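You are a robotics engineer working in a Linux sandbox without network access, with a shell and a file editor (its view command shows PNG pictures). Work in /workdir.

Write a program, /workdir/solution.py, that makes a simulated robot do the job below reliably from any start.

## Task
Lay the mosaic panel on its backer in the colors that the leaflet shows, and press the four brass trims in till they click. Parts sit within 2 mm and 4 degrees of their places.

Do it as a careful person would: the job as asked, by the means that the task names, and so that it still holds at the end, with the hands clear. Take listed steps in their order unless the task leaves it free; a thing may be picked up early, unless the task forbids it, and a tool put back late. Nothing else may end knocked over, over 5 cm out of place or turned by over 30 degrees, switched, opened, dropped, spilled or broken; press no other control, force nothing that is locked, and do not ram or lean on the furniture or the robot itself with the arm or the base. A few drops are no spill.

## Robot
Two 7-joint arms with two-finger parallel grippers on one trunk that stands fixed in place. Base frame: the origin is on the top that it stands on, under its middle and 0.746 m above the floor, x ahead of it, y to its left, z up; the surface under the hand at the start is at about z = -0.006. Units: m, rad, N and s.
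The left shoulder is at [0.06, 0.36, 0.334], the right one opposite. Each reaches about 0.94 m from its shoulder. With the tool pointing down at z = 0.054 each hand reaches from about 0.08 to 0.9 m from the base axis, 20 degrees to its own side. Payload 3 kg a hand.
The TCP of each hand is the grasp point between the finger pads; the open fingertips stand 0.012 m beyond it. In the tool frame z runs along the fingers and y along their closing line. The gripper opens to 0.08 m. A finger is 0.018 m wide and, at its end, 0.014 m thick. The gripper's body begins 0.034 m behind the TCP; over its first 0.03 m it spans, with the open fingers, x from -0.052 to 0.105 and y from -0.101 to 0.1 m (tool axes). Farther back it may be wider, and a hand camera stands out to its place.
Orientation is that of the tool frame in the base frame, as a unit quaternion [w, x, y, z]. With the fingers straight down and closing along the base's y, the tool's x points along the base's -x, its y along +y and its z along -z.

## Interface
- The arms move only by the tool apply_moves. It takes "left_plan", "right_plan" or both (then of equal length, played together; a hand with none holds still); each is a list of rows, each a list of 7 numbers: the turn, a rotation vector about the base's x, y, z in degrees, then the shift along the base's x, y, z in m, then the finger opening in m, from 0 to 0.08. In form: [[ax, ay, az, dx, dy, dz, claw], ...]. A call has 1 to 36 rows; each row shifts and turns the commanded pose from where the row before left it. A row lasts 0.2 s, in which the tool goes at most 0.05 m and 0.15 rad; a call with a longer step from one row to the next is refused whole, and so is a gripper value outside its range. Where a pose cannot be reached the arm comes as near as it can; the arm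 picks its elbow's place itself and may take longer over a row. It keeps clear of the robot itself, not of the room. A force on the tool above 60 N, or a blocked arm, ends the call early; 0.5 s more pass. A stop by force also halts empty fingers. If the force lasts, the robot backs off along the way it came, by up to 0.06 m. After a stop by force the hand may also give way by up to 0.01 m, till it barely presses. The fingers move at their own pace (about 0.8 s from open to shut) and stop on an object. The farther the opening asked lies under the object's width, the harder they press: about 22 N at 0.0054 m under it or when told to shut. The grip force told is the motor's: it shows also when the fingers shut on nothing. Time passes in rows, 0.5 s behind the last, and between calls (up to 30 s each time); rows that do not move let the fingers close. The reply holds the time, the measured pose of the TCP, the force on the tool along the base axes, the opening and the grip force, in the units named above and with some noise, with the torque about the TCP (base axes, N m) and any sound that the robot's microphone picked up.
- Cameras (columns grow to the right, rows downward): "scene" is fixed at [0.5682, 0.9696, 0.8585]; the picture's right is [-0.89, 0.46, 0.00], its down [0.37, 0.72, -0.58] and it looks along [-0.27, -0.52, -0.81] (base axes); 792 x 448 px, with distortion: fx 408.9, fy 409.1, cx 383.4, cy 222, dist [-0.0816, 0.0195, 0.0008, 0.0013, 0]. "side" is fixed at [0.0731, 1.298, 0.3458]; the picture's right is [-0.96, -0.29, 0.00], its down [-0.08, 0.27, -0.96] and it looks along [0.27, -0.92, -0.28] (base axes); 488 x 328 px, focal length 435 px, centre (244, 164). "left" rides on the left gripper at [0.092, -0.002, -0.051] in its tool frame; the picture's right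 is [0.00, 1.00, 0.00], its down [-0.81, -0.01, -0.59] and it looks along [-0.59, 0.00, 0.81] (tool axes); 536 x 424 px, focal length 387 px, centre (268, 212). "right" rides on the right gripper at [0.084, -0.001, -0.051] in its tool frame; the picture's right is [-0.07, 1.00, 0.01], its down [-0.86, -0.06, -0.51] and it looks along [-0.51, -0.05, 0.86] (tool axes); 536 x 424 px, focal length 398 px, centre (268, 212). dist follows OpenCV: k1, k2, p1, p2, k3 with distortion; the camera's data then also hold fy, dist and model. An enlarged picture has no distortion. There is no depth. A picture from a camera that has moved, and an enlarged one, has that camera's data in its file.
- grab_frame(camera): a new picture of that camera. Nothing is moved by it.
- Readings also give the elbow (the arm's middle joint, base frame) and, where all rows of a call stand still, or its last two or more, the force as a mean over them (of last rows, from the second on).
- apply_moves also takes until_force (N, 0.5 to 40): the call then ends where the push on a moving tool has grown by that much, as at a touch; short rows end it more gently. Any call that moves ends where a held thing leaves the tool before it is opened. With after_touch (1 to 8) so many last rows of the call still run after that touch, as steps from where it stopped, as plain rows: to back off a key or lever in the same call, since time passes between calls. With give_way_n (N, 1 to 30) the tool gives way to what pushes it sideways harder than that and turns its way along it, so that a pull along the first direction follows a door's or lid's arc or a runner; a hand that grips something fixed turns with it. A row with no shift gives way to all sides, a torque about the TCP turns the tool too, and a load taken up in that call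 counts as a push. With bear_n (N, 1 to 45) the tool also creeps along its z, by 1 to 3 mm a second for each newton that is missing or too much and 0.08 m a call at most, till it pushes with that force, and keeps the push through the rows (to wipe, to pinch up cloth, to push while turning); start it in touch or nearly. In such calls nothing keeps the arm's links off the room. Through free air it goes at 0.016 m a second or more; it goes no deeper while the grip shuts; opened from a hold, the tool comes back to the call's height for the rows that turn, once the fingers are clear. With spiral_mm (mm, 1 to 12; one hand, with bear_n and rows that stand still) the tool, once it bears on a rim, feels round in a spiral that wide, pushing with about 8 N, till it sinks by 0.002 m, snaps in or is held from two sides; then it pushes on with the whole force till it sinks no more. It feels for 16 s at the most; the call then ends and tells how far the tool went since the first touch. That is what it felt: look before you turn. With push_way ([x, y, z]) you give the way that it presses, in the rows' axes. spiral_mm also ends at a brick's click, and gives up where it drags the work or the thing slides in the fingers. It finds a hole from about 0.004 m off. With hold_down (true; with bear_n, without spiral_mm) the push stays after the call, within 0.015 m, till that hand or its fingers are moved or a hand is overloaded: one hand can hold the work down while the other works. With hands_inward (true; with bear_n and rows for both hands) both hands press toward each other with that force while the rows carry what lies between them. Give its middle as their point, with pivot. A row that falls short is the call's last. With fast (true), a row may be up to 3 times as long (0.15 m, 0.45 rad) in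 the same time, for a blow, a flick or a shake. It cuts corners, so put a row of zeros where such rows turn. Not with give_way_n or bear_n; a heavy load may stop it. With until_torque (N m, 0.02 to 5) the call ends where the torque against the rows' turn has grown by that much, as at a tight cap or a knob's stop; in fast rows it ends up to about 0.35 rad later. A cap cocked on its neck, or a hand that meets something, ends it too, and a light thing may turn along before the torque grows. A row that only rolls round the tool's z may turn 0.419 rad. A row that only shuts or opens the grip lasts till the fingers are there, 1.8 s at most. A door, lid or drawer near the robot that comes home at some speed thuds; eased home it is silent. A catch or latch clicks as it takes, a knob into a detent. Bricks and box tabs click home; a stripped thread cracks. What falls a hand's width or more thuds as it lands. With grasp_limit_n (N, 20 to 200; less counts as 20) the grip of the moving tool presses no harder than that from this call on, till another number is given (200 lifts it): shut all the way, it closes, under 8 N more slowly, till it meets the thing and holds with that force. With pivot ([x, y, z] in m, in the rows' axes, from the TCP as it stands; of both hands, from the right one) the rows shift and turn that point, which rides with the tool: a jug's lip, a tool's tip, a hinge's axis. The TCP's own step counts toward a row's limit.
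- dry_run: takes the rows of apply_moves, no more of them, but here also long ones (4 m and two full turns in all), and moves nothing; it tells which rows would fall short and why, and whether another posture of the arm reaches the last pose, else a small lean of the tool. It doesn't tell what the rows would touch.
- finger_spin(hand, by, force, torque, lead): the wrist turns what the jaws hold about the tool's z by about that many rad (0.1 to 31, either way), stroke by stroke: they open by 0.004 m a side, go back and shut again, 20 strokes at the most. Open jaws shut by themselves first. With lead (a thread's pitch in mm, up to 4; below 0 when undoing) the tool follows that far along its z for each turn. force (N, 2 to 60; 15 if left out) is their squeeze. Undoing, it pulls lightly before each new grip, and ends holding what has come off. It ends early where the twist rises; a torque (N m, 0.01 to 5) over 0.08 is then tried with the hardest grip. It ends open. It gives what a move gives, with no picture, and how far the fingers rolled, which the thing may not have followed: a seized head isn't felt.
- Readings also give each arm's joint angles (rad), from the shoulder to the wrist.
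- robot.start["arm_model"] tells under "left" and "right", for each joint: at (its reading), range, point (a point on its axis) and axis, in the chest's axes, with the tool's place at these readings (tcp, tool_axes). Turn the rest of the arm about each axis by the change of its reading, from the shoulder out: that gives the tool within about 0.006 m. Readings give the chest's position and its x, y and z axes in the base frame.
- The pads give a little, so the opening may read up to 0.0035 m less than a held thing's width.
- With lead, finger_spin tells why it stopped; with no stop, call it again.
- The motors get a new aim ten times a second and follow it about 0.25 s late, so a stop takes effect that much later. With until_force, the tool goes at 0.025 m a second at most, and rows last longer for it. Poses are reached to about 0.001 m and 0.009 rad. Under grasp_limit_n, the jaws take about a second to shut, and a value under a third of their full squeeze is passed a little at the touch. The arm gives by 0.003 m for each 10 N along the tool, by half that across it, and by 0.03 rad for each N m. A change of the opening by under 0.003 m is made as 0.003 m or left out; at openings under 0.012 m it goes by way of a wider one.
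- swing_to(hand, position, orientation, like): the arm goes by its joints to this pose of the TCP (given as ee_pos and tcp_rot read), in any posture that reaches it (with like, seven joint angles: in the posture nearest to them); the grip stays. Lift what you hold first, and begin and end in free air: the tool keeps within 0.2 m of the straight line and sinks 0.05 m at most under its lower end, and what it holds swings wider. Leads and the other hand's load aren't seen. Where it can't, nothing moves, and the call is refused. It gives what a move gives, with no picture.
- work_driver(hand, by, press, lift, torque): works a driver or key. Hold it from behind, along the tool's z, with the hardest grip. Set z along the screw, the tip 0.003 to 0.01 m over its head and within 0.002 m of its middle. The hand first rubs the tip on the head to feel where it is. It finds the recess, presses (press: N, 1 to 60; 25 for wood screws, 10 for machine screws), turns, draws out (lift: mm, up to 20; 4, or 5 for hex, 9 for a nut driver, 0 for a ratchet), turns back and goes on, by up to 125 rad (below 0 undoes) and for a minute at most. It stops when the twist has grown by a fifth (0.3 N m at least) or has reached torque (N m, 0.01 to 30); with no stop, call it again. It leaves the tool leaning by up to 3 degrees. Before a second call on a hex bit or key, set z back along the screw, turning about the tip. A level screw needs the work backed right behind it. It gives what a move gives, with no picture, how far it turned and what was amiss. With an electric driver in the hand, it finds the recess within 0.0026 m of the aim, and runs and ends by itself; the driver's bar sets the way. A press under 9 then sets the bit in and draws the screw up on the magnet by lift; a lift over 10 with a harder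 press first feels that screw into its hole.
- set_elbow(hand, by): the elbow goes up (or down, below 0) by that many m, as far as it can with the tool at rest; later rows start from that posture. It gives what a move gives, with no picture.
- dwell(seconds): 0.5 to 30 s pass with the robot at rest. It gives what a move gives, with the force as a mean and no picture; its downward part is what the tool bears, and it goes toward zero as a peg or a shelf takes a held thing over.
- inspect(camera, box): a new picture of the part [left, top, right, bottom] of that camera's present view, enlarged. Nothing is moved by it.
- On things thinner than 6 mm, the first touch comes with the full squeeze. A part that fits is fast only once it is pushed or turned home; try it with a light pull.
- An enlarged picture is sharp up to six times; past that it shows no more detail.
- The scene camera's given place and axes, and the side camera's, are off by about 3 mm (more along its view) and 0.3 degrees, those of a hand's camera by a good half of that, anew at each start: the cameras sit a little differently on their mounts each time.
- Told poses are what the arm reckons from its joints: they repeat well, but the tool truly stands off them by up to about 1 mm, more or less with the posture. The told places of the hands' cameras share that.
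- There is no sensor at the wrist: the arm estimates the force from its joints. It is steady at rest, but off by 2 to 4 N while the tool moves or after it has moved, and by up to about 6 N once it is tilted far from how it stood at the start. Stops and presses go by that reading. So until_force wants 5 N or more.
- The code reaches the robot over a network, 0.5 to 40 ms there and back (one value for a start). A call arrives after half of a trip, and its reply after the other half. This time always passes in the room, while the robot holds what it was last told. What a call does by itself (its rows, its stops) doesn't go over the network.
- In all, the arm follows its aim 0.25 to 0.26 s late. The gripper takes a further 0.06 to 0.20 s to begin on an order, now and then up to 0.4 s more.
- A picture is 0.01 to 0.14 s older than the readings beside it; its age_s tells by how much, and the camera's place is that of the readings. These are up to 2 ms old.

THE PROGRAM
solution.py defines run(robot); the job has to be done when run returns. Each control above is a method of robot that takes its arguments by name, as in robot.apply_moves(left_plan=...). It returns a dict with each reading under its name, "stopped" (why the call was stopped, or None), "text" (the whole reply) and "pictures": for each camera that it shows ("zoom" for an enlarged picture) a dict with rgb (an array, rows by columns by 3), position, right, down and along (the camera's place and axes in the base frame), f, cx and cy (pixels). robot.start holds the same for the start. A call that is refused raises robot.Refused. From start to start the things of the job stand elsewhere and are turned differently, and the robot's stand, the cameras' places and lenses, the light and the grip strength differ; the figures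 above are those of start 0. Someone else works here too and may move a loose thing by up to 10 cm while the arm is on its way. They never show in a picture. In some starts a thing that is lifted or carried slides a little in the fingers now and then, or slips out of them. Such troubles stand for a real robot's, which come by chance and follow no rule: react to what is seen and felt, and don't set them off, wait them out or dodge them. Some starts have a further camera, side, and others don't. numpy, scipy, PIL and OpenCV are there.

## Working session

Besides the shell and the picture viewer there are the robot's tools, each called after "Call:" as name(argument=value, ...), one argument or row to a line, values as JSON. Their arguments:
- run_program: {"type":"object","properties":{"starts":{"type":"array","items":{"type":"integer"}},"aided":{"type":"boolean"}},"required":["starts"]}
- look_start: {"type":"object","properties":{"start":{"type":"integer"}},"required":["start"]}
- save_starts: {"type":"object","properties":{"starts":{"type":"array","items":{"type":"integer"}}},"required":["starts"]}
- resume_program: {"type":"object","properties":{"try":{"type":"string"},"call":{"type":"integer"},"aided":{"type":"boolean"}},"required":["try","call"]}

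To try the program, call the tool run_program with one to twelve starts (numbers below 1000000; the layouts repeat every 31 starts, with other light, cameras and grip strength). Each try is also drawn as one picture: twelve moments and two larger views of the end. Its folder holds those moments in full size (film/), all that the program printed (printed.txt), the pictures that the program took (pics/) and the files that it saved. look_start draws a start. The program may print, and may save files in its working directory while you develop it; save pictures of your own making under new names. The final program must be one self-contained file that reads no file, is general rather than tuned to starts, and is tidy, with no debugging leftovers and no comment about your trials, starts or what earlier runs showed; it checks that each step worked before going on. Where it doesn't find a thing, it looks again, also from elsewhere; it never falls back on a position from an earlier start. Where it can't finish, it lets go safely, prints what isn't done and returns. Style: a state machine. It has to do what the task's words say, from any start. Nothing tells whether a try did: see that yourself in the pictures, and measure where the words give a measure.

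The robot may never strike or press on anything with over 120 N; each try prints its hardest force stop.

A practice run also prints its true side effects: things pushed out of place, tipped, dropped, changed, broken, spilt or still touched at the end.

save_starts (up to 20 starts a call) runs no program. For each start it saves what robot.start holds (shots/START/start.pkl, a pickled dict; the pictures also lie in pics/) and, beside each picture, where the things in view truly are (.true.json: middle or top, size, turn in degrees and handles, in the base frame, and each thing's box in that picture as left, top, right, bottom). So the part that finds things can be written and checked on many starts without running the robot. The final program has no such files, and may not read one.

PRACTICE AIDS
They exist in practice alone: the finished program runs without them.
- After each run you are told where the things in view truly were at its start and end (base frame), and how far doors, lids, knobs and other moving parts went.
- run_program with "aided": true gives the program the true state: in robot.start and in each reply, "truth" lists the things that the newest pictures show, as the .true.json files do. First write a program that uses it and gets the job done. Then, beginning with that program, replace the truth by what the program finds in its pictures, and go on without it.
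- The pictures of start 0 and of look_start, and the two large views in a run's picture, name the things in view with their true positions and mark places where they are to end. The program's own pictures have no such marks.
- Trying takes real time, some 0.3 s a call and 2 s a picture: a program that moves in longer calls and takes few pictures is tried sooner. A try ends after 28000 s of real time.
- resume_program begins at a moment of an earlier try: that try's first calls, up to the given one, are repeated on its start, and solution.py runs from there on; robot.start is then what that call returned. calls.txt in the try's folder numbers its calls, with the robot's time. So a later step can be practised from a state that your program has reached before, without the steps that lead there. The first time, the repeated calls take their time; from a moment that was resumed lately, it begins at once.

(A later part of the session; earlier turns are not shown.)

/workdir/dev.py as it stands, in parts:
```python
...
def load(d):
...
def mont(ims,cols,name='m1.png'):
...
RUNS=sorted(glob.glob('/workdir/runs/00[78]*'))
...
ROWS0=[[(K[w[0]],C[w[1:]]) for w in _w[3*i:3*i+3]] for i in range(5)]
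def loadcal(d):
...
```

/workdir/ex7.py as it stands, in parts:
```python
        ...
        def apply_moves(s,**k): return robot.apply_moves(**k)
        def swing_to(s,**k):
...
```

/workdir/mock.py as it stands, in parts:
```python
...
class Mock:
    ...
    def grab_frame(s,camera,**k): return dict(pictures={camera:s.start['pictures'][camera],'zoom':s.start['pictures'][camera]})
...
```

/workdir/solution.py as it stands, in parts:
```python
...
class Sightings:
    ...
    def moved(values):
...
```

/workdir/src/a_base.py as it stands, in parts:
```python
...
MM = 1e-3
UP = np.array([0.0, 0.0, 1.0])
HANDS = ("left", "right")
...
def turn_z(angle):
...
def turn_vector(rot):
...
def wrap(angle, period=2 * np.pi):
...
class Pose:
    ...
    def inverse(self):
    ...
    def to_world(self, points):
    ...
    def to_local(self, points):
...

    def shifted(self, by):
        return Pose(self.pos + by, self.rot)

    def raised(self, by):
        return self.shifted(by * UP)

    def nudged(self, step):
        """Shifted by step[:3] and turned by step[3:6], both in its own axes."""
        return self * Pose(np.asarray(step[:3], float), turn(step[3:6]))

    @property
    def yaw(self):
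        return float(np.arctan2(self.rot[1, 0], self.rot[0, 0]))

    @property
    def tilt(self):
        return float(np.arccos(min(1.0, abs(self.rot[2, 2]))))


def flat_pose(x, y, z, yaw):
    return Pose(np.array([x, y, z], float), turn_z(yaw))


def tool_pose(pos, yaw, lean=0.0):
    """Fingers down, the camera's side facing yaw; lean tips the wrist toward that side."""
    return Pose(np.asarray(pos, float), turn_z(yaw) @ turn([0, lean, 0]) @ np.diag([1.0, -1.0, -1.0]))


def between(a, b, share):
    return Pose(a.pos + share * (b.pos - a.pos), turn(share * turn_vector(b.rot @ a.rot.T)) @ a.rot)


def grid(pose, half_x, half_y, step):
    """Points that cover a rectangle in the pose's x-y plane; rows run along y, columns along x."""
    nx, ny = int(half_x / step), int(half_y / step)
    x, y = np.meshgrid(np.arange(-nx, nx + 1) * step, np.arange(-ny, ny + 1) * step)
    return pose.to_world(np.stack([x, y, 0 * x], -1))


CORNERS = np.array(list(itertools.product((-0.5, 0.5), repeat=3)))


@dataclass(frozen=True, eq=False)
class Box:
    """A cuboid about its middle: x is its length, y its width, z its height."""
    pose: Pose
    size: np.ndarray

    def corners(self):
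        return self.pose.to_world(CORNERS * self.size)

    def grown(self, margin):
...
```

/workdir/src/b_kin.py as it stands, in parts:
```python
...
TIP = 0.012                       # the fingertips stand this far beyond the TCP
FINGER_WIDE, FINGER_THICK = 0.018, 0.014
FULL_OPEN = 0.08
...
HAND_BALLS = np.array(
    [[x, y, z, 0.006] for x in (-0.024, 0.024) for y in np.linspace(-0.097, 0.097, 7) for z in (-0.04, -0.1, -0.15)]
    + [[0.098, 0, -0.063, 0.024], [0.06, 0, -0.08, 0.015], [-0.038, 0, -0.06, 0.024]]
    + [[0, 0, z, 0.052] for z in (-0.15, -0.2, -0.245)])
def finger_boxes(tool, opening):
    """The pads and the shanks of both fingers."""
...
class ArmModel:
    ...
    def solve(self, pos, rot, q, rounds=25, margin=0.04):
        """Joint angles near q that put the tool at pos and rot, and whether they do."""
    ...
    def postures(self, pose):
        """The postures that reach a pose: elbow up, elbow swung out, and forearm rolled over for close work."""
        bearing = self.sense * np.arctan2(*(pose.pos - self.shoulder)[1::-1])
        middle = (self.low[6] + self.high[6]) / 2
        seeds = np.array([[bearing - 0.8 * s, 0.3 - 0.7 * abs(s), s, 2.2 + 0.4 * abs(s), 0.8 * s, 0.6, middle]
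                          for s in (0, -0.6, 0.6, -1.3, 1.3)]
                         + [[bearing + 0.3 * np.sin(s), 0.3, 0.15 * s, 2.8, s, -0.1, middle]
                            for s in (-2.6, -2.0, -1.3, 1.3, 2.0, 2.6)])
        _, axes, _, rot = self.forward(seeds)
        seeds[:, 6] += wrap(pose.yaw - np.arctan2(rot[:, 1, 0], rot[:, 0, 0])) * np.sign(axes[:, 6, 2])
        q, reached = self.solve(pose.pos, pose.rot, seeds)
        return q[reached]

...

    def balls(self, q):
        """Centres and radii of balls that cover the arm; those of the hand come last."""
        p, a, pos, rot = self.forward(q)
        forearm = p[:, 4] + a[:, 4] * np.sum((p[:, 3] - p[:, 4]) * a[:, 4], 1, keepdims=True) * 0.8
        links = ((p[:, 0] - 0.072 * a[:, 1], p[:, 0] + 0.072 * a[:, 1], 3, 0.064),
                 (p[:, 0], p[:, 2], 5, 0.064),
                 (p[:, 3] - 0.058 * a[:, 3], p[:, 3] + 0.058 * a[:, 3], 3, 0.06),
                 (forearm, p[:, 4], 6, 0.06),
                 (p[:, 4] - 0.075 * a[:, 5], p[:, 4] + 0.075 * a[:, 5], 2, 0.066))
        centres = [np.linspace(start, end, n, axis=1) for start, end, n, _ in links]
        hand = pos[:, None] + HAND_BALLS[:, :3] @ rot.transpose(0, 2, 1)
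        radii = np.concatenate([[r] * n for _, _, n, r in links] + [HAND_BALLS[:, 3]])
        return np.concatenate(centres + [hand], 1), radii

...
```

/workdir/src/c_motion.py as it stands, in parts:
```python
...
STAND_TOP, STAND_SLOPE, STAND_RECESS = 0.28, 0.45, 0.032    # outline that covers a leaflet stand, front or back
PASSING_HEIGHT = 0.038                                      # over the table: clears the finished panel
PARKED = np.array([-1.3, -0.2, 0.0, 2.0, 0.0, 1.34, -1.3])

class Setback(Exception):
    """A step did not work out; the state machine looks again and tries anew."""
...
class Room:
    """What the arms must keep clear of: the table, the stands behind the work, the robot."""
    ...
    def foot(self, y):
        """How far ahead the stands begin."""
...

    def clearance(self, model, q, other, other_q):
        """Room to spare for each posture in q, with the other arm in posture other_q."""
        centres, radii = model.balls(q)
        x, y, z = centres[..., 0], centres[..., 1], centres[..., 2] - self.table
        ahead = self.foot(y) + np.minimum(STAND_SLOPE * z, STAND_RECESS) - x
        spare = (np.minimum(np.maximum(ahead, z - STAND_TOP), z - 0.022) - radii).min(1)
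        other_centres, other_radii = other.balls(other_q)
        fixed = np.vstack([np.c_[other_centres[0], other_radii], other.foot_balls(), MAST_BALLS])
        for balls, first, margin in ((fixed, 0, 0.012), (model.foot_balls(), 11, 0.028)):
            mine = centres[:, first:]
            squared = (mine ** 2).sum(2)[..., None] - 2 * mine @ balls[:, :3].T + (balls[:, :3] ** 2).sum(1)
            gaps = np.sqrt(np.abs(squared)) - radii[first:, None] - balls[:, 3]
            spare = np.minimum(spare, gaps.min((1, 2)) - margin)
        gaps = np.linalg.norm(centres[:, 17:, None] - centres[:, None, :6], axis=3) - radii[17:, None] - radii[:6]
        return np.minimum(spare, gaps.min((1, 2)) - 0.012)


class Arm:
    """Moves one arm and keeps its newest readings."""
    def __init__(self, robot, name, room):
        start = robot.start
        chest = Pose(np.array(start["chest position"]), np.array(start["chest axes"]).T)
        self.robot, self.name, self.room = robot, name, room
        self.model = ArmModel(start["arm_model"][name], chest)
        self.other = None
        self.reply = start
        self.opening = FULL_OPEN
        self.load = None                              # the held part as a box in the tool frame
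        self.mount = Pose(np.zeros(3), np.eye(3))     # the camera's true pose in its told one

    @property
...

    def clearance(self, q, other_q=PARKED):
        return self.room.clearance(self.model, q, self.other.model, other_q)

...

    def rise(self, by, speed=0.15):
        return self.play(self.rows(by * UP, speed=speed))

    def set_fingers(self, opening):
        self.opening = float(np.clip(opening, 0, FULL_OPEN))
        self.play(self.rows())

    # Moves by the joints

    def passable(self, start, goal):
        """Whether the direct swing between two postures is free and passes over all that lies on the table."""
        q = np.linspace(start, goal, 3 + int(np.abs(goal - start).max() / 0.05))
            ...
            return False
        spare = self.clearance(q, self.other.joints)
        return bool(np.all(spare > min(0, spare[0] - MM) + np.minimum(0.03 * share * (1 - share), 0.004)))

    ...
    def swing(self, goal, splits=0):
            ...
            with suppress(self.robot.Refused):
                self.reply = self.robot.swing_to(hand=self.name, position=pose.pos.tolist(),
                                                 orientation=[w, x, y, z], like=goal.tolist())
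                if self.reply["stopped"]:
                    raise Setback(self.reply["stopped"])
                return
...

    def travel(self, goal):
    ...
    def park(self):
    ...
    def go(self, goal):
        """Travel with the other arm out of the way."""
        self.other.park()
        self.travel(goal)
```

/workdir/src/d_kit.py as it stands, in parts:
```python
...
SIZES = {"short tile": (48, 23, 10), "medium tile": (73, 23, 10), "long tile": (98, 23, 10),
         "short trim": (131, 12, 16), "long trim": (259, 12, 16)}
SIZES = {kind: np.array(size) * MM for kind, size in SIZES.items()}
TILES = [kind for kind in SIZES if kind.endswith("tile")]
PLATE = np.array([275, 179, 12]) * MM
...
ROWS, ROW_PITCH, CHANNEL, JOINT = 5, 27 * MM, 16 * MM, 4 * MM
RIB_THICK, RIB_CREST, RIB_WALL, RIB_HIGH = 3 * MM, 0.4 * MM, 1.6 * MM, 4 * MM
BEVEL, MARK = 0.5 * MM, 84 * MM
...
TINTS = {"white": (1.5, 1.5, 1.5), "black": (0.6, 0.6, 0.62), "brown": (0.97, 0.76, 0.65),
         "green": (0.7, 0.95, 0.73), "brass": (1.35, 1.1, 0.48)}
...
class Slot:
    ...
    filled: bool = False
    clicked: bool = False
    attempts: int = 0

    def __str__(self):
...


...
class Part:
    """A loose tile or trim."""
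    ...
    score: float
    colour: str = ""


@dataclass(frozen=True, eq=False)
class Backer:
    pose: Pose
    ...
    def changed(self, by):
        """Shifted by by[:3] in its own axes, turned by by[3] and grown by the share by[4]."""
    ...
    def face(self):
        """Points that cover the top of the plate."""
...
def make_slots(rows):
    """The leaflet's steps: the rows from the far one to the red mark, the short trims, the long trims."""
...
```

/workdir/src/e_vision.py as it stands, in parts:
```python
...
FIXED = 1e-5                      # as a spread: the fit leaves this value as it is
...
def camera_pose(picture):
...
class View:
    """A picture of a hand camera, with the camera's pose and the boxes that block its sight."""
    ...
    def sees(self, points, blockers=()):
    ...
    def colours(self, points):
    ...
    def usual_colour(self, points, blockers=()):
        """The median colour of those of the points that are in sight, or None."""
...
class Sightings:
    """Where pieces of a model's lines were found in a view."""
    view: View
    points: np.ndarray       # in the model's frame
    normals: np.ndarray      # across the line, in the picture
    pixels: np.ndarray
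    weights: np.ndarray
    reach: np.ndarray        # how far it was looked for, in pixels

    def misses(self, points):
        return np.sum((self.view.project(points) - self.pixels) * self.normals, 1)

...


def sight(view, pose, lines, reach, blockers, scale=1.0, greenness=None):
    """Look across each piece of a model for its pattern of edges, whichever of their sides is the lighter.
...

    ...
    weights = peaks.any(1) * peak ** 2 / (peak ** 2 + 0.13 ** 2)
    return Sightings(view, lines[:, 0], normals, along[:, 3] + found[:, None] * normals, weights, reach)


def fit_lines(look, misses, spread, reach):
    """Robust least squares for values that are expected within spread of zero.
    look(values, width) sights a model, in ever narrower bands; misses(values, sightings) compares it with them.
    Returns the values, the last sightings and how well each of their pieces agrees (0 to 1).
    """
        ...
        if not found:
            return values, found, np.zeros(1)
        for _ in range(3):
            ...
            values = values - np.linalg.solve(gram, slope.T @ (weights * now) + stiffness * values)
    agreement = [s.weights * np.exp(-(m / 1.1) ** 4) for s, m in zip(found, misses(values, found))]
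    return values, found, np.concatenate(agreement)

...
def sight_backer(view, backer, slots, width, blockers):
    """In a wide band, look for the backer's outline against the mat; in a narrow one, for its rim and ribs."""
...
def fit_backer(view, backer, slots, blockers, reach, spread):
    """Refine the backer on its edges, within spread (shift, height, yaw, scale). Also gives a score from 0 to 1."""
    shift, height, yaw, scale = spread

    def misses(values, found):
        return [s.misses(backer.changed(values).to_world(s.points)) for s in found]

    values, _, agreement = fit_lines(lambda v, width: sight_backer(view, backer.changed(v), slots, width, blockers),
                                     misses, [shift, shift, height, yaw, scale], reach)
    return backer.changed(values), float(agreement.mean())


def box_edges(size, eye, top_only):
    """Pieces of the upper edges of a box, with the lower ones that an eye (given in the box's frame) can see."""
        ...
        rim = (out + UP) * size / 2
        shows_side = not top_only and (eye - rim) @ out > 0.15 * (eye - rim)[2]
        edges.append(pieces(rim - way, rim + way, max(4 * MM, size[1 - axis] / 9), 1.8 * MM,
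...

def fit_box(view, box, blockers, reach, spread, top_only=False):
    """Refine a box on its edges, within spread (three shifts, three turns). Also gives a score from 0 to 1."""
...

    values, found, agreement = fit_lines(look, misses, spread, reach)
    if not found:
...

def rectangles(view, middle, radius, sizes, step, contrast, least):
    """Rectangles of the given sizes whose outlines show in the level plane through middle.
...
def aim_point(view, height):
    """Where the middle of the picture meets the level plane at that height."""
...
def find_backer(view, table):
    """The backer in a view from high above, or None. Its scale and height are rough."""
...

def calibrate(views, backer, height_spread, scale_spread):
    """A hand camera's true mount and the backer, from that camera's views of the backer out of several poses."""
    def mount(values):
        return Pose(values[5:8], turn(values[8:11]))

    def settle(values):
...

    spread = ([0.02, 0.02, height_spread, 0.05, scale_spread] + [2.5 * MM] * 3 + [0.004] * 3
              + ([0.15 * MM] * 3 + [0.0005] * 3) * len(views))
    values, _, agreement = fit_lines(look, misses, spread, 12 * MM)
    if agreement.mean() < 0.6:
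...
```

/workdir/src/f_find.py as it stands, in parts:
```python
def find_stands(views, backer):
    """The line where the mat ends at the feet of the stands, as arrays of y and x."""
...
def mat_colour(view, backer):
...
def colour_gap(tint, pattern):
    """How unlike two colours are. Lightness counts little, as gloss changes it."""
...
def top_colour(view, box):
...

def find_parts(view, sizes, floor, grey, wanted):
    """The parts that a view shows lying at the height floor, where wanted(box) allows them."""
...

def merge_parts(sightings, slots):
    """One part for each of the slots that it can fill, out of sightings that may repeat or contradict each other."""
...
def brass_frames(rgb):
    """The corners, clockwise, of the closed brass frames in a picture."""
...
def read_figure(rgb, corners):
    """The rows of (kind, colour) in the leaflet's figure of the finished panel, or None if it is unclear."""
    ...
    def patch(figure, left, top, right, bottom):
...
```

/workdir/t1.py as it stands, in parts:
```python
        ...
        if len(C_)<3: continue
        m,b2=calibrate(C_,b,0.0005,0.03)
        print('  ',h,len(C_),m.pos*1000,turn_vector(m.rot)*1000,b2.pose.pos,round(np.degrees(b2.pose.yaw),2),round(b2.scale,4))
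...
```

View /workdir/m1.png

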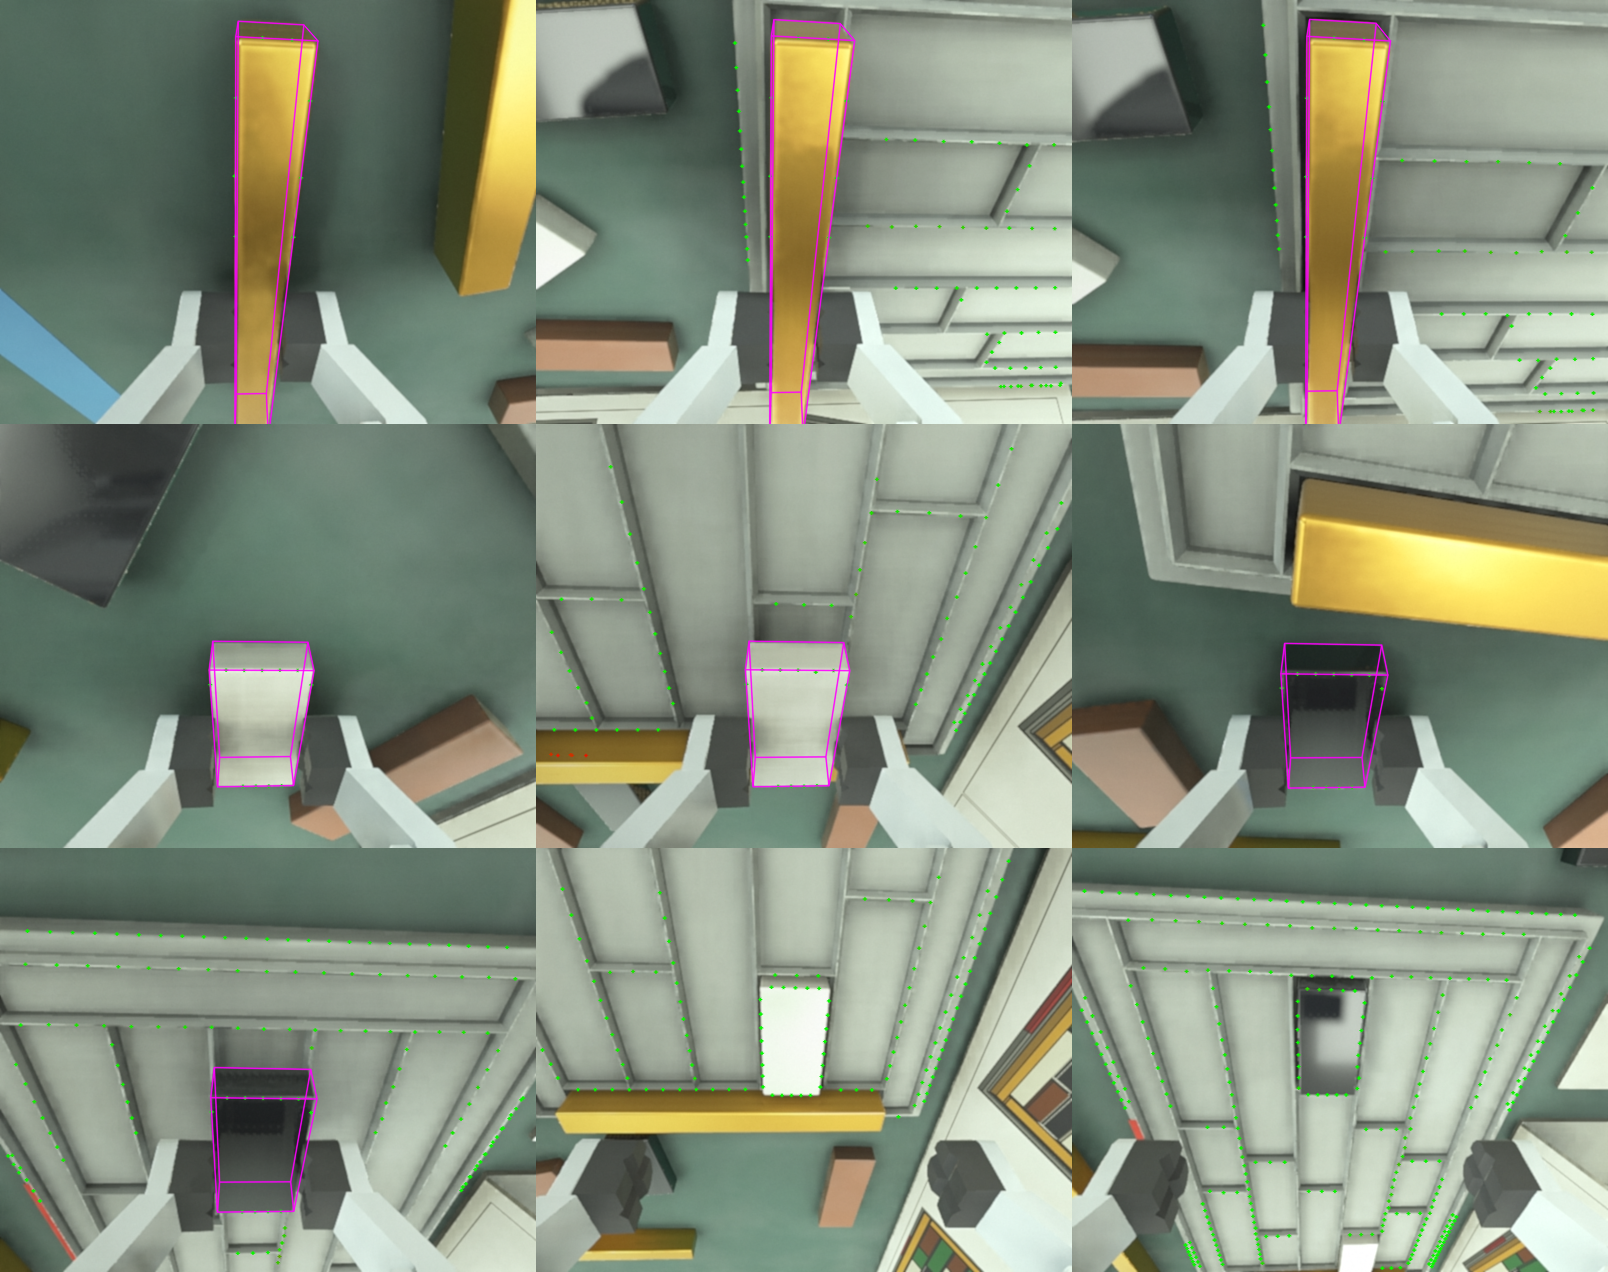

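```bash
cd /workdir && grep -i -h drag runs/*/printed.txt | head; python - <<'E'
from dev import *
ims=[]
for d in RUNS:
    V,T,b=loadcal(d); S=[v for v in V if v.tag=='survey']
    P=grid(flat_pose(0.25,0.15,0,0),0.33,0.8,0.002); acc=[]
    for v in S:
        c=v.colours(P); c[~v.sees(P)]=np.nan; acc.append(c)
    im=np.nan_to_num(np.nanmin(acc,0))[...,::-1].astype(np.uint8).copy()
    f=lambda x,y:(int((x+0.08)/0.002),int((y+0.65)/0.002))
    for y in (-.36,.36): cv2.rectangle(im,f(-0.08,y-0.12),f(0.16,y+0.12),(0,0,255))
    ims.append(im[::-1])
mont(ims,6)
E
```

```text
DRAG medium white tile 8 [0.001 0.02  0.   ] 6.0
DRAG ribbed backer 20 [-0.003 -0.016  0.   ] 3.0
    drag(t,t['centre'],t['foot_top_z'][1],t['size'][0]-0.034,8)
  File "solution.py", line 303, in drag<stdin>:8: RuntimeWarning: All-NaN axis encountered
```

View /workdir/m1.png

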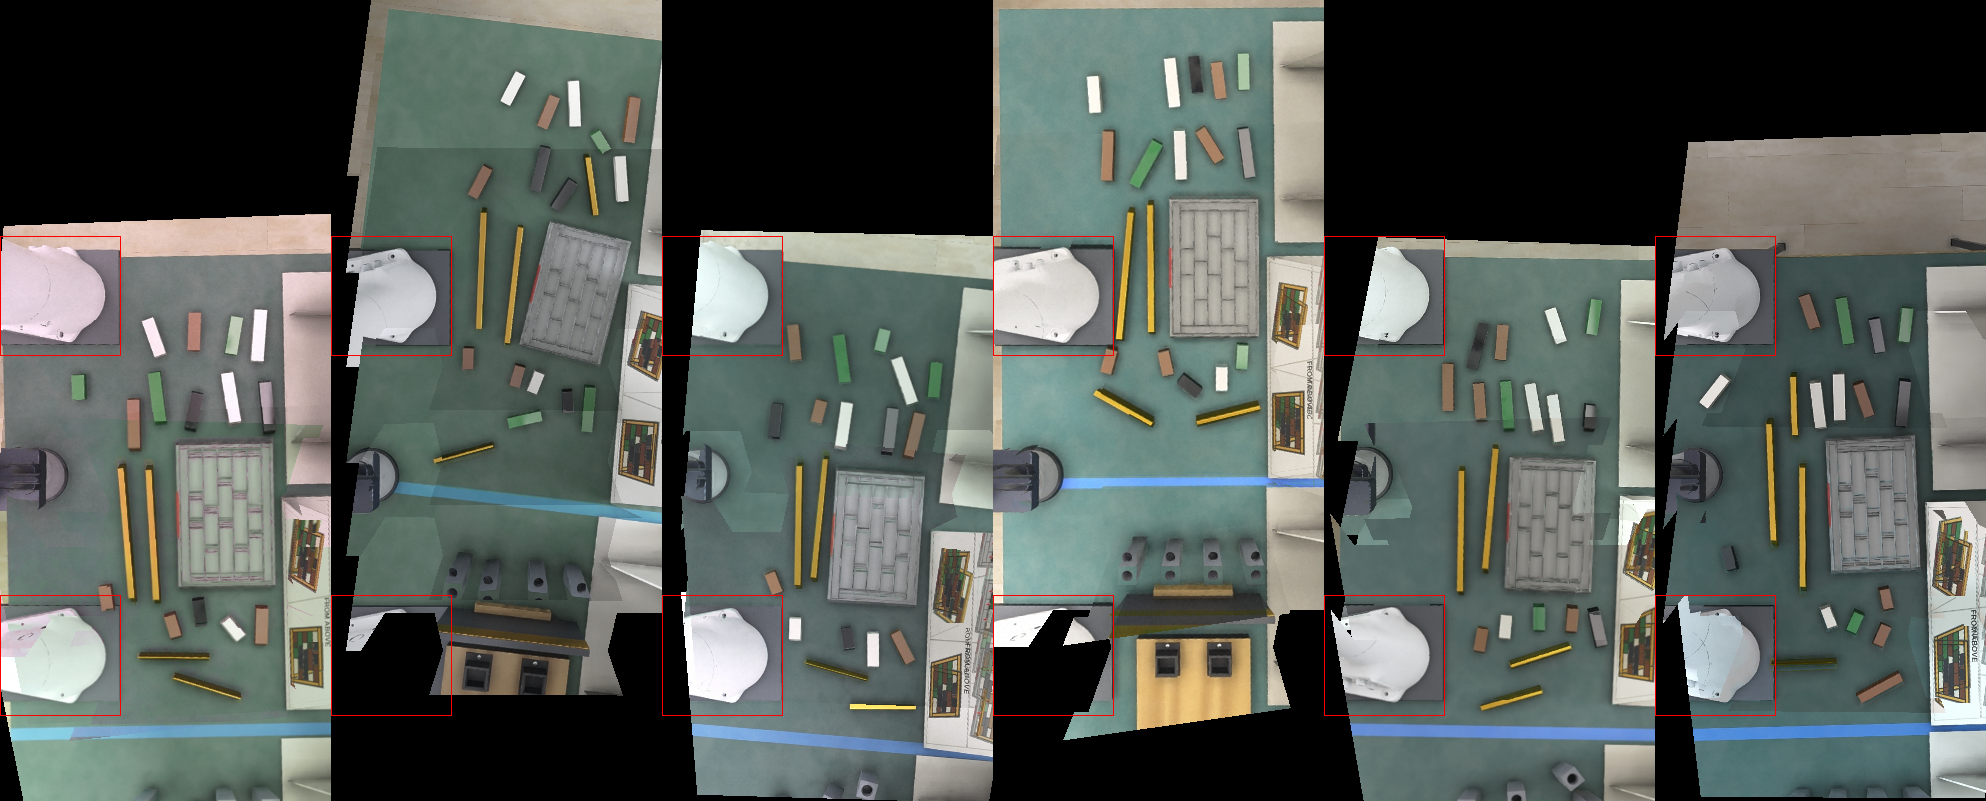

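```bash
cd /workdir && python - <<'E'
p='/workdir/src/c_motion.py'; s=open(p).read()
s=s.replace('''    def clearance(self, model, q, other, other_q):
        """Room to spare for each posture in q, with the other arm in posture other_q."""
        centres, radii = model.balls(q)
        x, y, z = centres[..., 0], centres[..., 1], centres[..., 2] - self.table
        ahead = self.foot(y) + np.minimum(STAND_SLOPE * z, STAND_RECESS) - x
        spare = (np.minimum(np.maximum(ahead, z - STAND_TOP), z - 0.022) - radii).min(1)
        other_centres, other_radii = other.balls(other_q)
''','''    def stand_gap(self, box):
        """How far before the stands a box lies."""
        x, y, _ = box.corners().T
        return float((self.foot(y) - x).min())

    def clearance(self, model, q, load, other, other_q):
        """Room to spare for each posture in q, with a load in the hand and the other arm in posture other_q."""
        centres, radii = model.balls(q, load)
        x, y, z = centres[..., 0], centres[..., 1], centres[..., 2] - self.table
        ahead = self.foot(y) + np.minimum(STAND_SLOPE * z, STAND_RECESS) - x
        above = np.where(radii > 0, z - 0.022, np.inf)
        spare = (np.minimum(np.maximum(ahead, z - STAND_TOP), above) - radii).min(1)
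        other_centres, other_radii = other.balls(other_q, None)
''')
a=s.index('    def clearance(self, q, other_q=PARKED)'); b=s.index('    # Moves by the joints')
s=s[:a]+'''    @property
    def tip(self):
        """The height of the fingertips."""
        return float(self.pose.to_world(TIP * UP)[2])

    def clearance(self, q, other_q=PARKED):
        return self.room.clearance(self.model, q, self.load, self.other.model, other_q)

    def postures(self, poses, margin=0.0):
        """The postures at the last of some nearby poses from which all are reached, and their strain."""
        q = self.model.postures(poses[0])
        strain = np.zeros(len(q))
        for pose in poses:
            if len(q):
                q, reached = self.model.solve(pose.pos, pose.rot, q)
                free = reached & (self.clearance(q) > margin)
                q, strain = q[free], np.maximum(strain, self.model.strain(q))[free]
        return q, strain

    def vantage(self, point, distance, yaw, lean):
        """The postures that turn the camera on a point, and their strain."""
        tool = tool_pose(point, yaw, lean)
        return self.postures([tool.shifted(point - (tool * self.camera).to_world([0, -0.12 * distance, distance]))])

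    def snap(self):
        self.play(self.rows())
        picture = self.robot.grab_frame(camera=self.name)["pictures"][self.name]
        return View(picture, self.mount, [box.grown(3 * MM) for box in finger_boxes(self.pose, self.width)])

    def take(self, reply):
        self.reply = reply
        self.clicked |= any(word in str(reply.get("heard")) for word in ("click", "snap"))
        return reply["stopped"]

    # Straight moves

    def play(self, rows, **options):
        rows = [[float(v) for v in row] for row in rows]
        for first in range(0, len(rows), 36):
            if self.take(self.robot.apply_moves(**{self.name + "_plan": rows[first:first + 36]}, **options)):
                break
        return self.reply["stopped"]

    def rows(self, shift=(0, 0, 0), turning=(0, 0, 0), speed=0.15):
        count = max(1, int(np.ceil(max(np.linalg.norm(shift) / (0.2 * speed), np.linalg.norm(turning) / 0.1))))
        return [[*np.degrees(turning) / count, *np.divide(shift, count), self.opening]] * count

    def glide(self, goal):
        """Go straight to a pose through free air."""
        stopped = self.play(self.rows(goal.pos - self.pose.pos, turn_vector(goal.rot @ self.pose.rot.T)))
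        if stopped or np.linalg.norm(self.pose.pos - goal.pos) > 8 * MM:
            raise Setback(stopped or "the arm fell short")

    def rise(self, by):
        self.play(self.rows(by * UP))

    def rise_to(self, tip):
        """Bring the fingertips to a height; after a touch the arm is sprung, so it may take a second step."""
        for _ in range(3):
            if abs(tip - self.tip) > 0.55 * MM:
                self.rise(tip - self.tip)

    def touch(self, lowest):
        """Feel down till the hand meets something; gives the height of the fingertips there."""
        if not self.play(self.rows((lowest - self.tip) * UP, speed=0.01), until_force=6):
            raise Setback("the fingers felt nothing under them")
        return self.tip

    def press(self, force):
        """From a touch on, press harder by that force."""
        self.play(self.rows(-force * GIVE * UP, speed=0.01))

    def set_fingers(self, opening):
        if opening != self.opening:
            self.opening = float(min(opening, FULL_OPEN))
            self.play(self.rows())

'''+s[b:]
s=s.replace('''    @property
    def force(self):
        return np.array(self.reply.get(self.name + "_mean force", self.reply[self.name + "_ft_force"]))

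''','')
s=s.replace('''        self.mount = Pose(np.zeros(3), np.eye(3))     # the camera's true pose in its told one
''','''        self.camera = self.pose.inverse() * camera_pose(start["pictures"][name])
        self.mount = Pose(np.zeros(3), np.eye(3))     # the camera's true pose in its told one
        self.clicked = False                          # a click was heard since this was last reset
''')
s=s.replace('''                self.reply = self.robot.swing_to(hand=self.name, position=pose.pos.tolist(),
                                                 orientation=[w, x, y, z], like=goal.tolist())
                if self.reply["stopped"]:
''','''                if self.take(self.robot.swing_to(hand=self.name, position=pose.pos.tolist(),
                                                 orientation=[w, x, y, z], like=goal.tolist())):
''')
s=s.replace('''        self.other.park()
        self.travel(goal)
''','''        self.other.park()
        self.travel(goal)

    def aim(self, pose, like):
        """Go to a pose in a posture like the given one."""
        q, reached = self.model.solve(pose.pos, pose.rot, like, margin=0.01)
        if not reached[0] or self.clearance(q)[0] < -3 * MM:
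            raise Setback("the hand has no room there")
        self.go(q[0])
''')
s=s.replace("spare > min(0, spare[0] - MM) +","spare > min(0, spare[0] - MM, spare[-1] - MM) +")
s=s.replace('''PARKED = ''','''GIVE = 0.33 * MM                                            # of the arm, for each newton
PARKED = ''')
open(p,'w').write(s)

p='/workdir/src/b_kin.py'; s=open(p).read()
s=s.replace('''    def balls(self, q):
        """Centres and radii of balls that cover the arm; those of the hand come last."""''','''    def balls(self, q, load):
        """Centres and radii of balls that cover the arm, then the hand; the corners of its load have no radius."""''')
s=s.replace('''        hand = pos[:, None] + HAND_BALLS[:, :3] @ rot.transpose(0, 2, 1)
        radii = np.concatenate([[r] * n for _, _, n, r in links] + [HAND_BALLS[:, 3]])
        return np.concatenate(centres + [hand], 1), radii''','''        hand = np.vstack([HAND_BALLS, *([np.pad(load.corners(), ((0, 0), (0, 1)))] if load else [])])
        radii = np.concatenate([[r] * n for _, _, n, r in links] + [hand[:, 3]])
        return np.concatenate(centres + [pos[:, None] + hand[:, :3] @ rot.transpose(0, 2, 1)], 1), radii''')
s=s.replace('''        bearing = self.sense''','''        if np.linalg.norm((pose.pos - self.shoulder)[:2]) > 0.95:
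            return np.zeros((0, 7))
        bearing = self.sense''')
open(p,'w').write(s)

p='/workdir/src/a_base.py'; s=open(p).read()
s=s.replace('''    @property
    def top(self):
        return float(self.corners()[:, 2].max())

    def gap(self, other):
        """Clearance between the two boxes seen from above (below 0: they overlap)."""
        yaws = np.array([self.pose.yaw, other.pose.yaw])
        axes = np.stack([np.r_[np.cos(yaws), -np.sin(yaws)], np.r_[np.sin(yaws), np.cos(yaws)]])
        a, b = self.corners()[:, :2] @ axes, other.corners()[:, :2] @ axes
        return float(np.maximum(a.min(0) - b.max(0), b.min(0) - a.max(0)).max())
''','''    def shifted(self, by):
        return Box(self.pose.shifted(by), self.size)

    @property
    def top(self):
        return float(self.pose.pos[2] + self.size[2] / 2)

    @property
    def bottom(self):
        return float(self.pose.pos[2] - self.size[2] / 2)

    def gap(self, other):
        """Clearance between two level boxes seen from above (below 0: they overlap)."""
        axes = np.hstack([self.pose.rot[:2, :2], other.pose.rot[:2, :2]])
        halves = np.concatenate([self.size[:2], other.size[:2]]) / 2
        return float((np.abs((other.pose.pos - self.pose.pos)[:2] @ axes) - halves @ np.abs(axes.T @ axes)).max())
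''')
open(p,'w').write(s)

p='/workdir/src/e_vision.py'; s=open(p).read()
s=s.replace('''    points: np.ndarray       # in the model's frame
''','''    points: np.ndarray       # in the model's frame
    ways: np.ndarray         # along the line, in the model's frame
''')
s=s.replace('''    reach: np.ndarray        # how far it was looked for, in pixels
''','''    reach: np.ndarray        # how far it was looked for, in pixels
    agreement: np.ndarray = None     # with the fitted model, from 0 to 1
''')
s=s.replace("Sightings(view, lines[:, 0], normals,","Sightings(view, lines[:, 0], lines[:, 1], normals,")
s=s.replace('''    Returns the values, the last sightings and how well each of their pieces agrees (0 to 1).''','''    Returns the values and, of the pieces last sighted, their middles, their ways and how well they agree (0 to 1).''')
s=s.replace("    agreement: np.ndarray = None     # with the fitted model, from 0 to 1\n","")
s=s.replace("            return values, found, np.zeros(1)","            return values, np.zeros((1, 3)), np.zeros((1, 3)), np.zeros(1)")
s=s.replace('''    agreement = [s.weights * np.exp(-(m / 1.1) ** 4) for s, m in zip(found, misses(values, found))]
    return values, found, np.concatenate(agreement)''','''    results = [(s.points, s.ways, s.weights * np.exp(-(m / np.maximum(1.2, 0.5 * s.reach)) ** 4))
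               for s, m in zip(found, misses(values, found))]
    return values, *map(np.concatenate, zip(*results))


def fit_score(agreement, groups):
    """From 0 to 1: half of it tells how well all pieces agree, half how well the worst group of them does."""
    return float(agreement.mean() + min(agreement[group].mean() if group.any() else 0.5 for group in groups)) / 2''')
s=s.replace('''    values, _, agreement = fit_lines(lambda v, width: sight_backer(view, backer.changed(v), slots, width, blockers),
                                     misses, [shift, shift, height, yaw, scale], reach)
    return backer.changed(values), float(agreement.mean())''','''    values, _, ways, agreement = fit_lines(look, misses, [shift, shift, height, yaw, scale], reach)
    return backer.changed(values), fit_score(agreement, ways.T[:2] != 0)''')
s=s.replace('''    shift, height, yaw, scale = spread

''','''    shift, height, yaw, scale = spread

    def look(values, width):
        return sight_backer(view, backer.changed(values), slots, width, blockers)

''')
a=s.index('    values, found, agreement = fit_lines(look, misses, spread, reach)'); b=s.index('def rectangles(')
s=s[:a]+'''    values, points, _, agreement = fit_lines(look, misses, spread, reach)
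    sides = (points / size).T[:2]
    return Box(box.pose.nudged(values), box.size), fit_score(agreement, np.vstack([sides, -sides]) > 0.499)


'''+s[b:]
s=s.replace('''Also gives a score from 0 to 1."""
    def look(values, width):
        at = box.pose.nudged(values)
        return [sight(view, at, box_edges(box.size, at.to_local(view.pose.pos), top_only), width, blockers)]''','''Also gives a score from 0 to 1."""
    size = box.size - 0.6 * BEVEL

    def look(values, width):
        at = box.pose.nudged(values)
        return [sight(view, at, box_edges(size, at.to_local(view.pose.pos)), width, [])]''')
s=s.replace("def fit_box(view, box, blockers, reach, spread, top_only=False)","def fit_box(view, box, reach, spread)").replace("def box_edges(size, eye, top_only)","def box_edges(size, eye)").replace("shows_side = not top_only and ","shows_side = ")
s=s.replace("def calibrate(views, backer, height_spread, scale_spread):","def calibrate(views, backer, spread):")
s=s.replace('''out of several poses."""
    def mount''','''out of several poses."""
    shift, height, yaw, scale = spread

    def mount''')
s=s.replace("[0.02, 0.02, height_spread, 0.05, scale_spread]","[shift, shift, height, yaw, scale]").replace("values, _, agreement = fit_lines(look, misses, spread, 12 * MM)","values, _, _, agreement = fit_lines(look, misses, spread, 12 * MM)")
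open(p,'w').write(s)

p='/workdir/src/f_find.py'; s=open(p).read()
a=s.index('def find_parts('); b=s.index('def merge_parts(')
s=s[:a]+'''def find_parts(view, sizes, middle, radius, grey, wanted):
    """The parts that lie on the level of the point middle and within radius of it, where wanted(box) allows them."""
    parts, high = [], np.mean([size[2] for size in sizes.values()])
    for score, kind, pose in rectangles(view, middle + high * UP, radius, sizes, 2 * MM, 0.12, 0.55):
        box = Box(pose.raised(sizes[kind][2] / 2 - high), sizes[kind])
        if wanted(box) and all(box.gap(part.box) > -4 * MM for part in parts):
            box, fit = fit_box(view, box, 4 * MM, (5 * MM, 5 * MM, FIXED, FIXED, FIXED, 0.1))
            colour = top_colour(view, box)
            if score + fit > 1.25 and colour is not None:
                parts.append(Part(kind, box, colour / grey, score + fit))
    return parts


'''+s[b:]
open(p,'w').write(s)
p='/workdir/src/d_kit.py'; s=open(p).read()
s=s.replace('''    clicked: bool = False
    attempts: int = 0
''','')
s=s.replace('''    colour: str = ""
''','''    colour: str = ""

    def fits(self, slot):
        return (self.kind, self.colour) == (slot.kind, slot.colour)
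''')
open(p,'w').write(s)
E
cat > src/g_plan.py <<'E'
# --------------------------------------------------------------------------
# Planning: which part goes in next, and what has to be moved for it
# --------------------------------------------------------------------------

HOVER = 21 * MM                   # the hand pauses this far over its work
PLAY = 3 * MM                     # between an open finger and the part
LEANS = np.radians([0, 20, -20, 35, -35])


@dataclass(frozen=True, eq=False)
class Move:
    """An arm takes a part to a goal on the table or in a slot, or drags a part or (with no part) the backer."""
    arm: Arm
    part: Part | None
    grip: Pose                    # the tool in the frame of the thing's box
    goal: Box
    start: np.ndarray             # the posture over the thing
    end: np.ndarray               # the posture over the goal
    cost: float
    slot: Slot | None = None
    drags: bool = False


def grip_pose(box, yaw, lean=0.0, along=0.0):
    """The tool in a box's frame, with the fingertips at the box's top."""
    return tool_pose([along, 0, box.size[2] / 2], yaw, lean) * flat_pose(0, 0, -TIP, 0)


def grip_span(box, grip):
    return float(np.abs(grip.rot[:, 1]) @ box.size)


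def finger_room(box, grip):
    """The patch of table that the open fingers need."""
    size = np.array([FINGER_WIDE + 0.04 * np.sin(grip.tilt), grip_span(box, grip) + 2 * (PLAY + FINGER_THICK), 0])
    return Box(box.pose * flat_pose(*grip.pos, grip.yaw), size).grown(1.5 * MM)


def half_turns(box):
    return [box, Box(box.pose * flat_pose(0, 0, 0, np.pi), box.size)]


def sweep(box, goal):
    way = goal.pose.pos - box.pose.pos
    count = int(np.linalg.norm(way) / 0.01) + 1
    return [box.shifted(way * step / count) for step in range(1, count + 1)]


def meets(box, others, margin=0.0):
    return any(box.gap(other) < margin for other in others)


class Planner:
    """Finds the next move for the things as they lie now."""

    def __init__(self, arms, backer, parts, bench):
        self.arms, self.backer, self.parts, self.bench = arms, backer, parts, bench
        self.room = arms[0].room
        self.known = {}

    def reach(self, arm, tool):
        """The postures from which an arm can come down to a pose, and their strain."""
        key = (arm, *np.round(tool.pos, 3), *np.round(tool.rot, 2).flat)
        if key not in self.known:
            self.known[key] = arm.postures([tool.raised(-6 * MM), tool.raised(HOVER)], MM)
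        return self.known[key]

    def can_grip(self, arm, box):
        return any(len(self.reach(arm, way.pose * grip_pose(box, 0))[0]) for way in half_turns(box))

    def layers(self, slot, backer):
        """The arms that can lay a part into the slot."""
        return [arm for arm in self.arms if self.can_grip(arm, backer.seat(slot))]

    def link(self, arm, part, grip, goal, **more):
        """The move that brings a part or the backer to a goal in the easiest postures, or None."""
        box = part.box if part else self.backer.box
        starts, start_strain = self.reach(arm, box.pose * grip)
        ends, end_strain = self.reach(arm, goal.pose * grip) if len(starts) else (starts, start_strain)
        if not len(ends):
            return None
        apart = np.abs(starts[:, None] - ends).max(2)
        cost = (start_strain + 0.2 * np.abs(starts - arm.joints).max(1))[:, None] + end_strain + 0.6 * apart
        i, j = np.unravel_index(cost.argmin(), cost.shape)
        if more.get("drags") and apart[i, j] > 0.9:
            return None
        return Move(arm, part, grip, goal, starts[i], ends[j], cost[i, j], **more)

    def best(self, part, grips, goals, **more):
        moves = [self.link(arm, part, grip, goal, **more) for arm in self.arms for grip in grips for goal in goals]
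        return min(filter(None, moves), key=lambda move: move.cost, default=None)

    def others(self, part):
        return [self.backer.box] + [other.box for other in self.parts if other is not part]

    def next_move(self, slots):
        """The next move toward filling one of these slots."""
        for part in self.parts:
            if part.box.bottom > self.room.table + 4 * MM:
                return self.first_step(lambda: self.carries(part, self.arms, []))
        ready = [slot for slot in slots if self.layers(slot, self.backer)]
        if not ready:
            return self.first_step(lambda: self.slides(slots))
        pairs = [(part, slot) for slot in ready for part in self.parts if part.fits(slot)]
        if not pairs:
            raise Setback(f"no {ready[0]} is to be seen")
        moves = [self.best(part, [grip_pose(part.box, yaw) for yaw in (0, np.pi)],
                           half_turns(self.backer.seat(slot)), slot=slot)
                 for part, slot in pairs if not meets(finger_room(part.box, grip_pose(part.box, 0)), self.others(part))]
        return min(filter(None, moves), key=lambda move: move.cost, default=None) or self.first_step(
            lambda: (way for part, slot in pairs for way in self.shifts(part, self.layers(slot, self.backer), [])))

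    # Making room. A way is a move with the patches of table that have to be free for it.

    def first_step(self, ways):
        for spare in range(4):
            if move := self.unblock(ways(), spare, [], []):
                return move
        raise Setback("there is no room to get at the next part or its place")

    def unblock(self, ways, spare, keep_free, waiting):
        """The first move of the first of the ways for which no more than spare other parts have to be moved."""
        tried = set()
        for move, patches in ways:
            blockers = tuple(part for part in self.parts if part is not move.part and meets(part.box, patches))
            if not blockers:
                return move
            if len(blockers) <= spare and blockers not in tried and not set(blockers) & set(waiting):
                tried.add(blockers)
                steps = [self.unblock(self.shifts(part, self.arms, keep_free + patches), spare - len(blockers),
                                      keep_free + patches, [*waiting, move.part]) for part in blockers]
                if all(steps):
                    return steps[0]
        return None

    def shifts(self, part, takers, keep_free):
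        """Ways to bring a part to where one of the takers can grip it squarely."""
        yield from self.carries(part, takers, keep_free)
        yield from self.drags(part, takers, keep_free)

    def spots(self, part, keep_free):
        """Free places on the table for a part, the nearest first."""
        points = grid(self.bench.pose, *self.bench.size[:2] / 2, 0.02).reshape(-1, 3)
        others, lift = self.others(part), part.box.size[2] / 2 * UP
        for point in sorted(points, key=lambda point: np.linalg.norm(point - part.box.pose.pos)):
            others.sort(key=lambda box: np.linalg.norm(box.pose.pos - point))
            for yaw in (0, np.pi / 2):
                box = Box(Pose(point + lift, turn_z(self.backer.pose.yaw + yaw)), part.box.size)
                inside = np.abs(self.bench.pose.to_local(box.corners()))[:, :2] < self.bench.size[:2] / 2
                if (inside.all() and self.room.stand_gap(box) > 0.05 and not meets(box, others, 24 * MM)
                        and not meets(box, keep_free, 6 * MM)):
                    yield box

    def carries(self, part, takers, keep_free):
        box = part.box
        yaws = [0, np.pi] + [np.pi / 2, -np.pi / 2] * bool(box.size[0] + 2 * PLAY < FULL_OPEN)
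        alongs = [0] + [0.25 * box.size[0], -0.25 * box.size[0]] * bool(box.size[0] + 2 * PLAY >= FULL_OPEN)
        spots = None
        for lean, along in itertools.product(LEANS[:3], alongs):
            for pair in itertools.batched(yaws, 2):
                grips = [grip_pose(box, yaw, lean, along) for yaw in pair]
                patches = [finger_room(box, grip) for grip in grips if box.bottom < self.room.table + 4 * MM]
                if meets(self.backer.box, patches) or not self.best(part, grips, [box]):
                    continue
                spots = spots or list(self.spots(part, keep_free))
                moves = (self.best(part, grips, half_turns(spot)) for spot in spots
                         if any(self.can_grip(arm, spot) for arm in takers))
                nearest = list(itertools.islice(filter(None, moves), 8))
                if nearest:
                    yield min(nearest, key=lambda move: move.cost), patches

    def press_on(self, part, goal):
        """The move that drags a part or the backer to a goal under the shut fingers, or None."""
        for along, lean in itertools.product((0, 0.3, -0.3) if part else (0,), LEANS):
            grips = [grip_pose(goal, yaw, lean, along * goal.size[0]) for yaw in np.arange(8) * np.pi / 4]
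            if move := self.best(part, grips, [goal], drags=True):
                return move
        return None

    def drags(self, part, takers, keep_free):
        box = part.box
        for distance, heading in itertools.product((0.012, 0.025, 0.04, 0.06, 0.09, 0.12), np.arange(8) * np.pi / 4):
            goal = box.shifted(distance * turn_z(box.pose.yaw + heading)[:, 0])
            patches = [*sweep(box, goal), finger_room(goal, grip_pose(goal, 0)).grown(4 * MM)]
            if (meets(self.backer.box, patches, 2 * MM) or meets(goal, keep_free, 6 * MM)
                    or self.room.stand_gap(goal) < 0.02 or self.bench.gap(Box(goal.pose, 0 * UP)) > 0):
                continue
            arms = takers if any(self.can_grip(arm, box) for arm in takers) else self.arms
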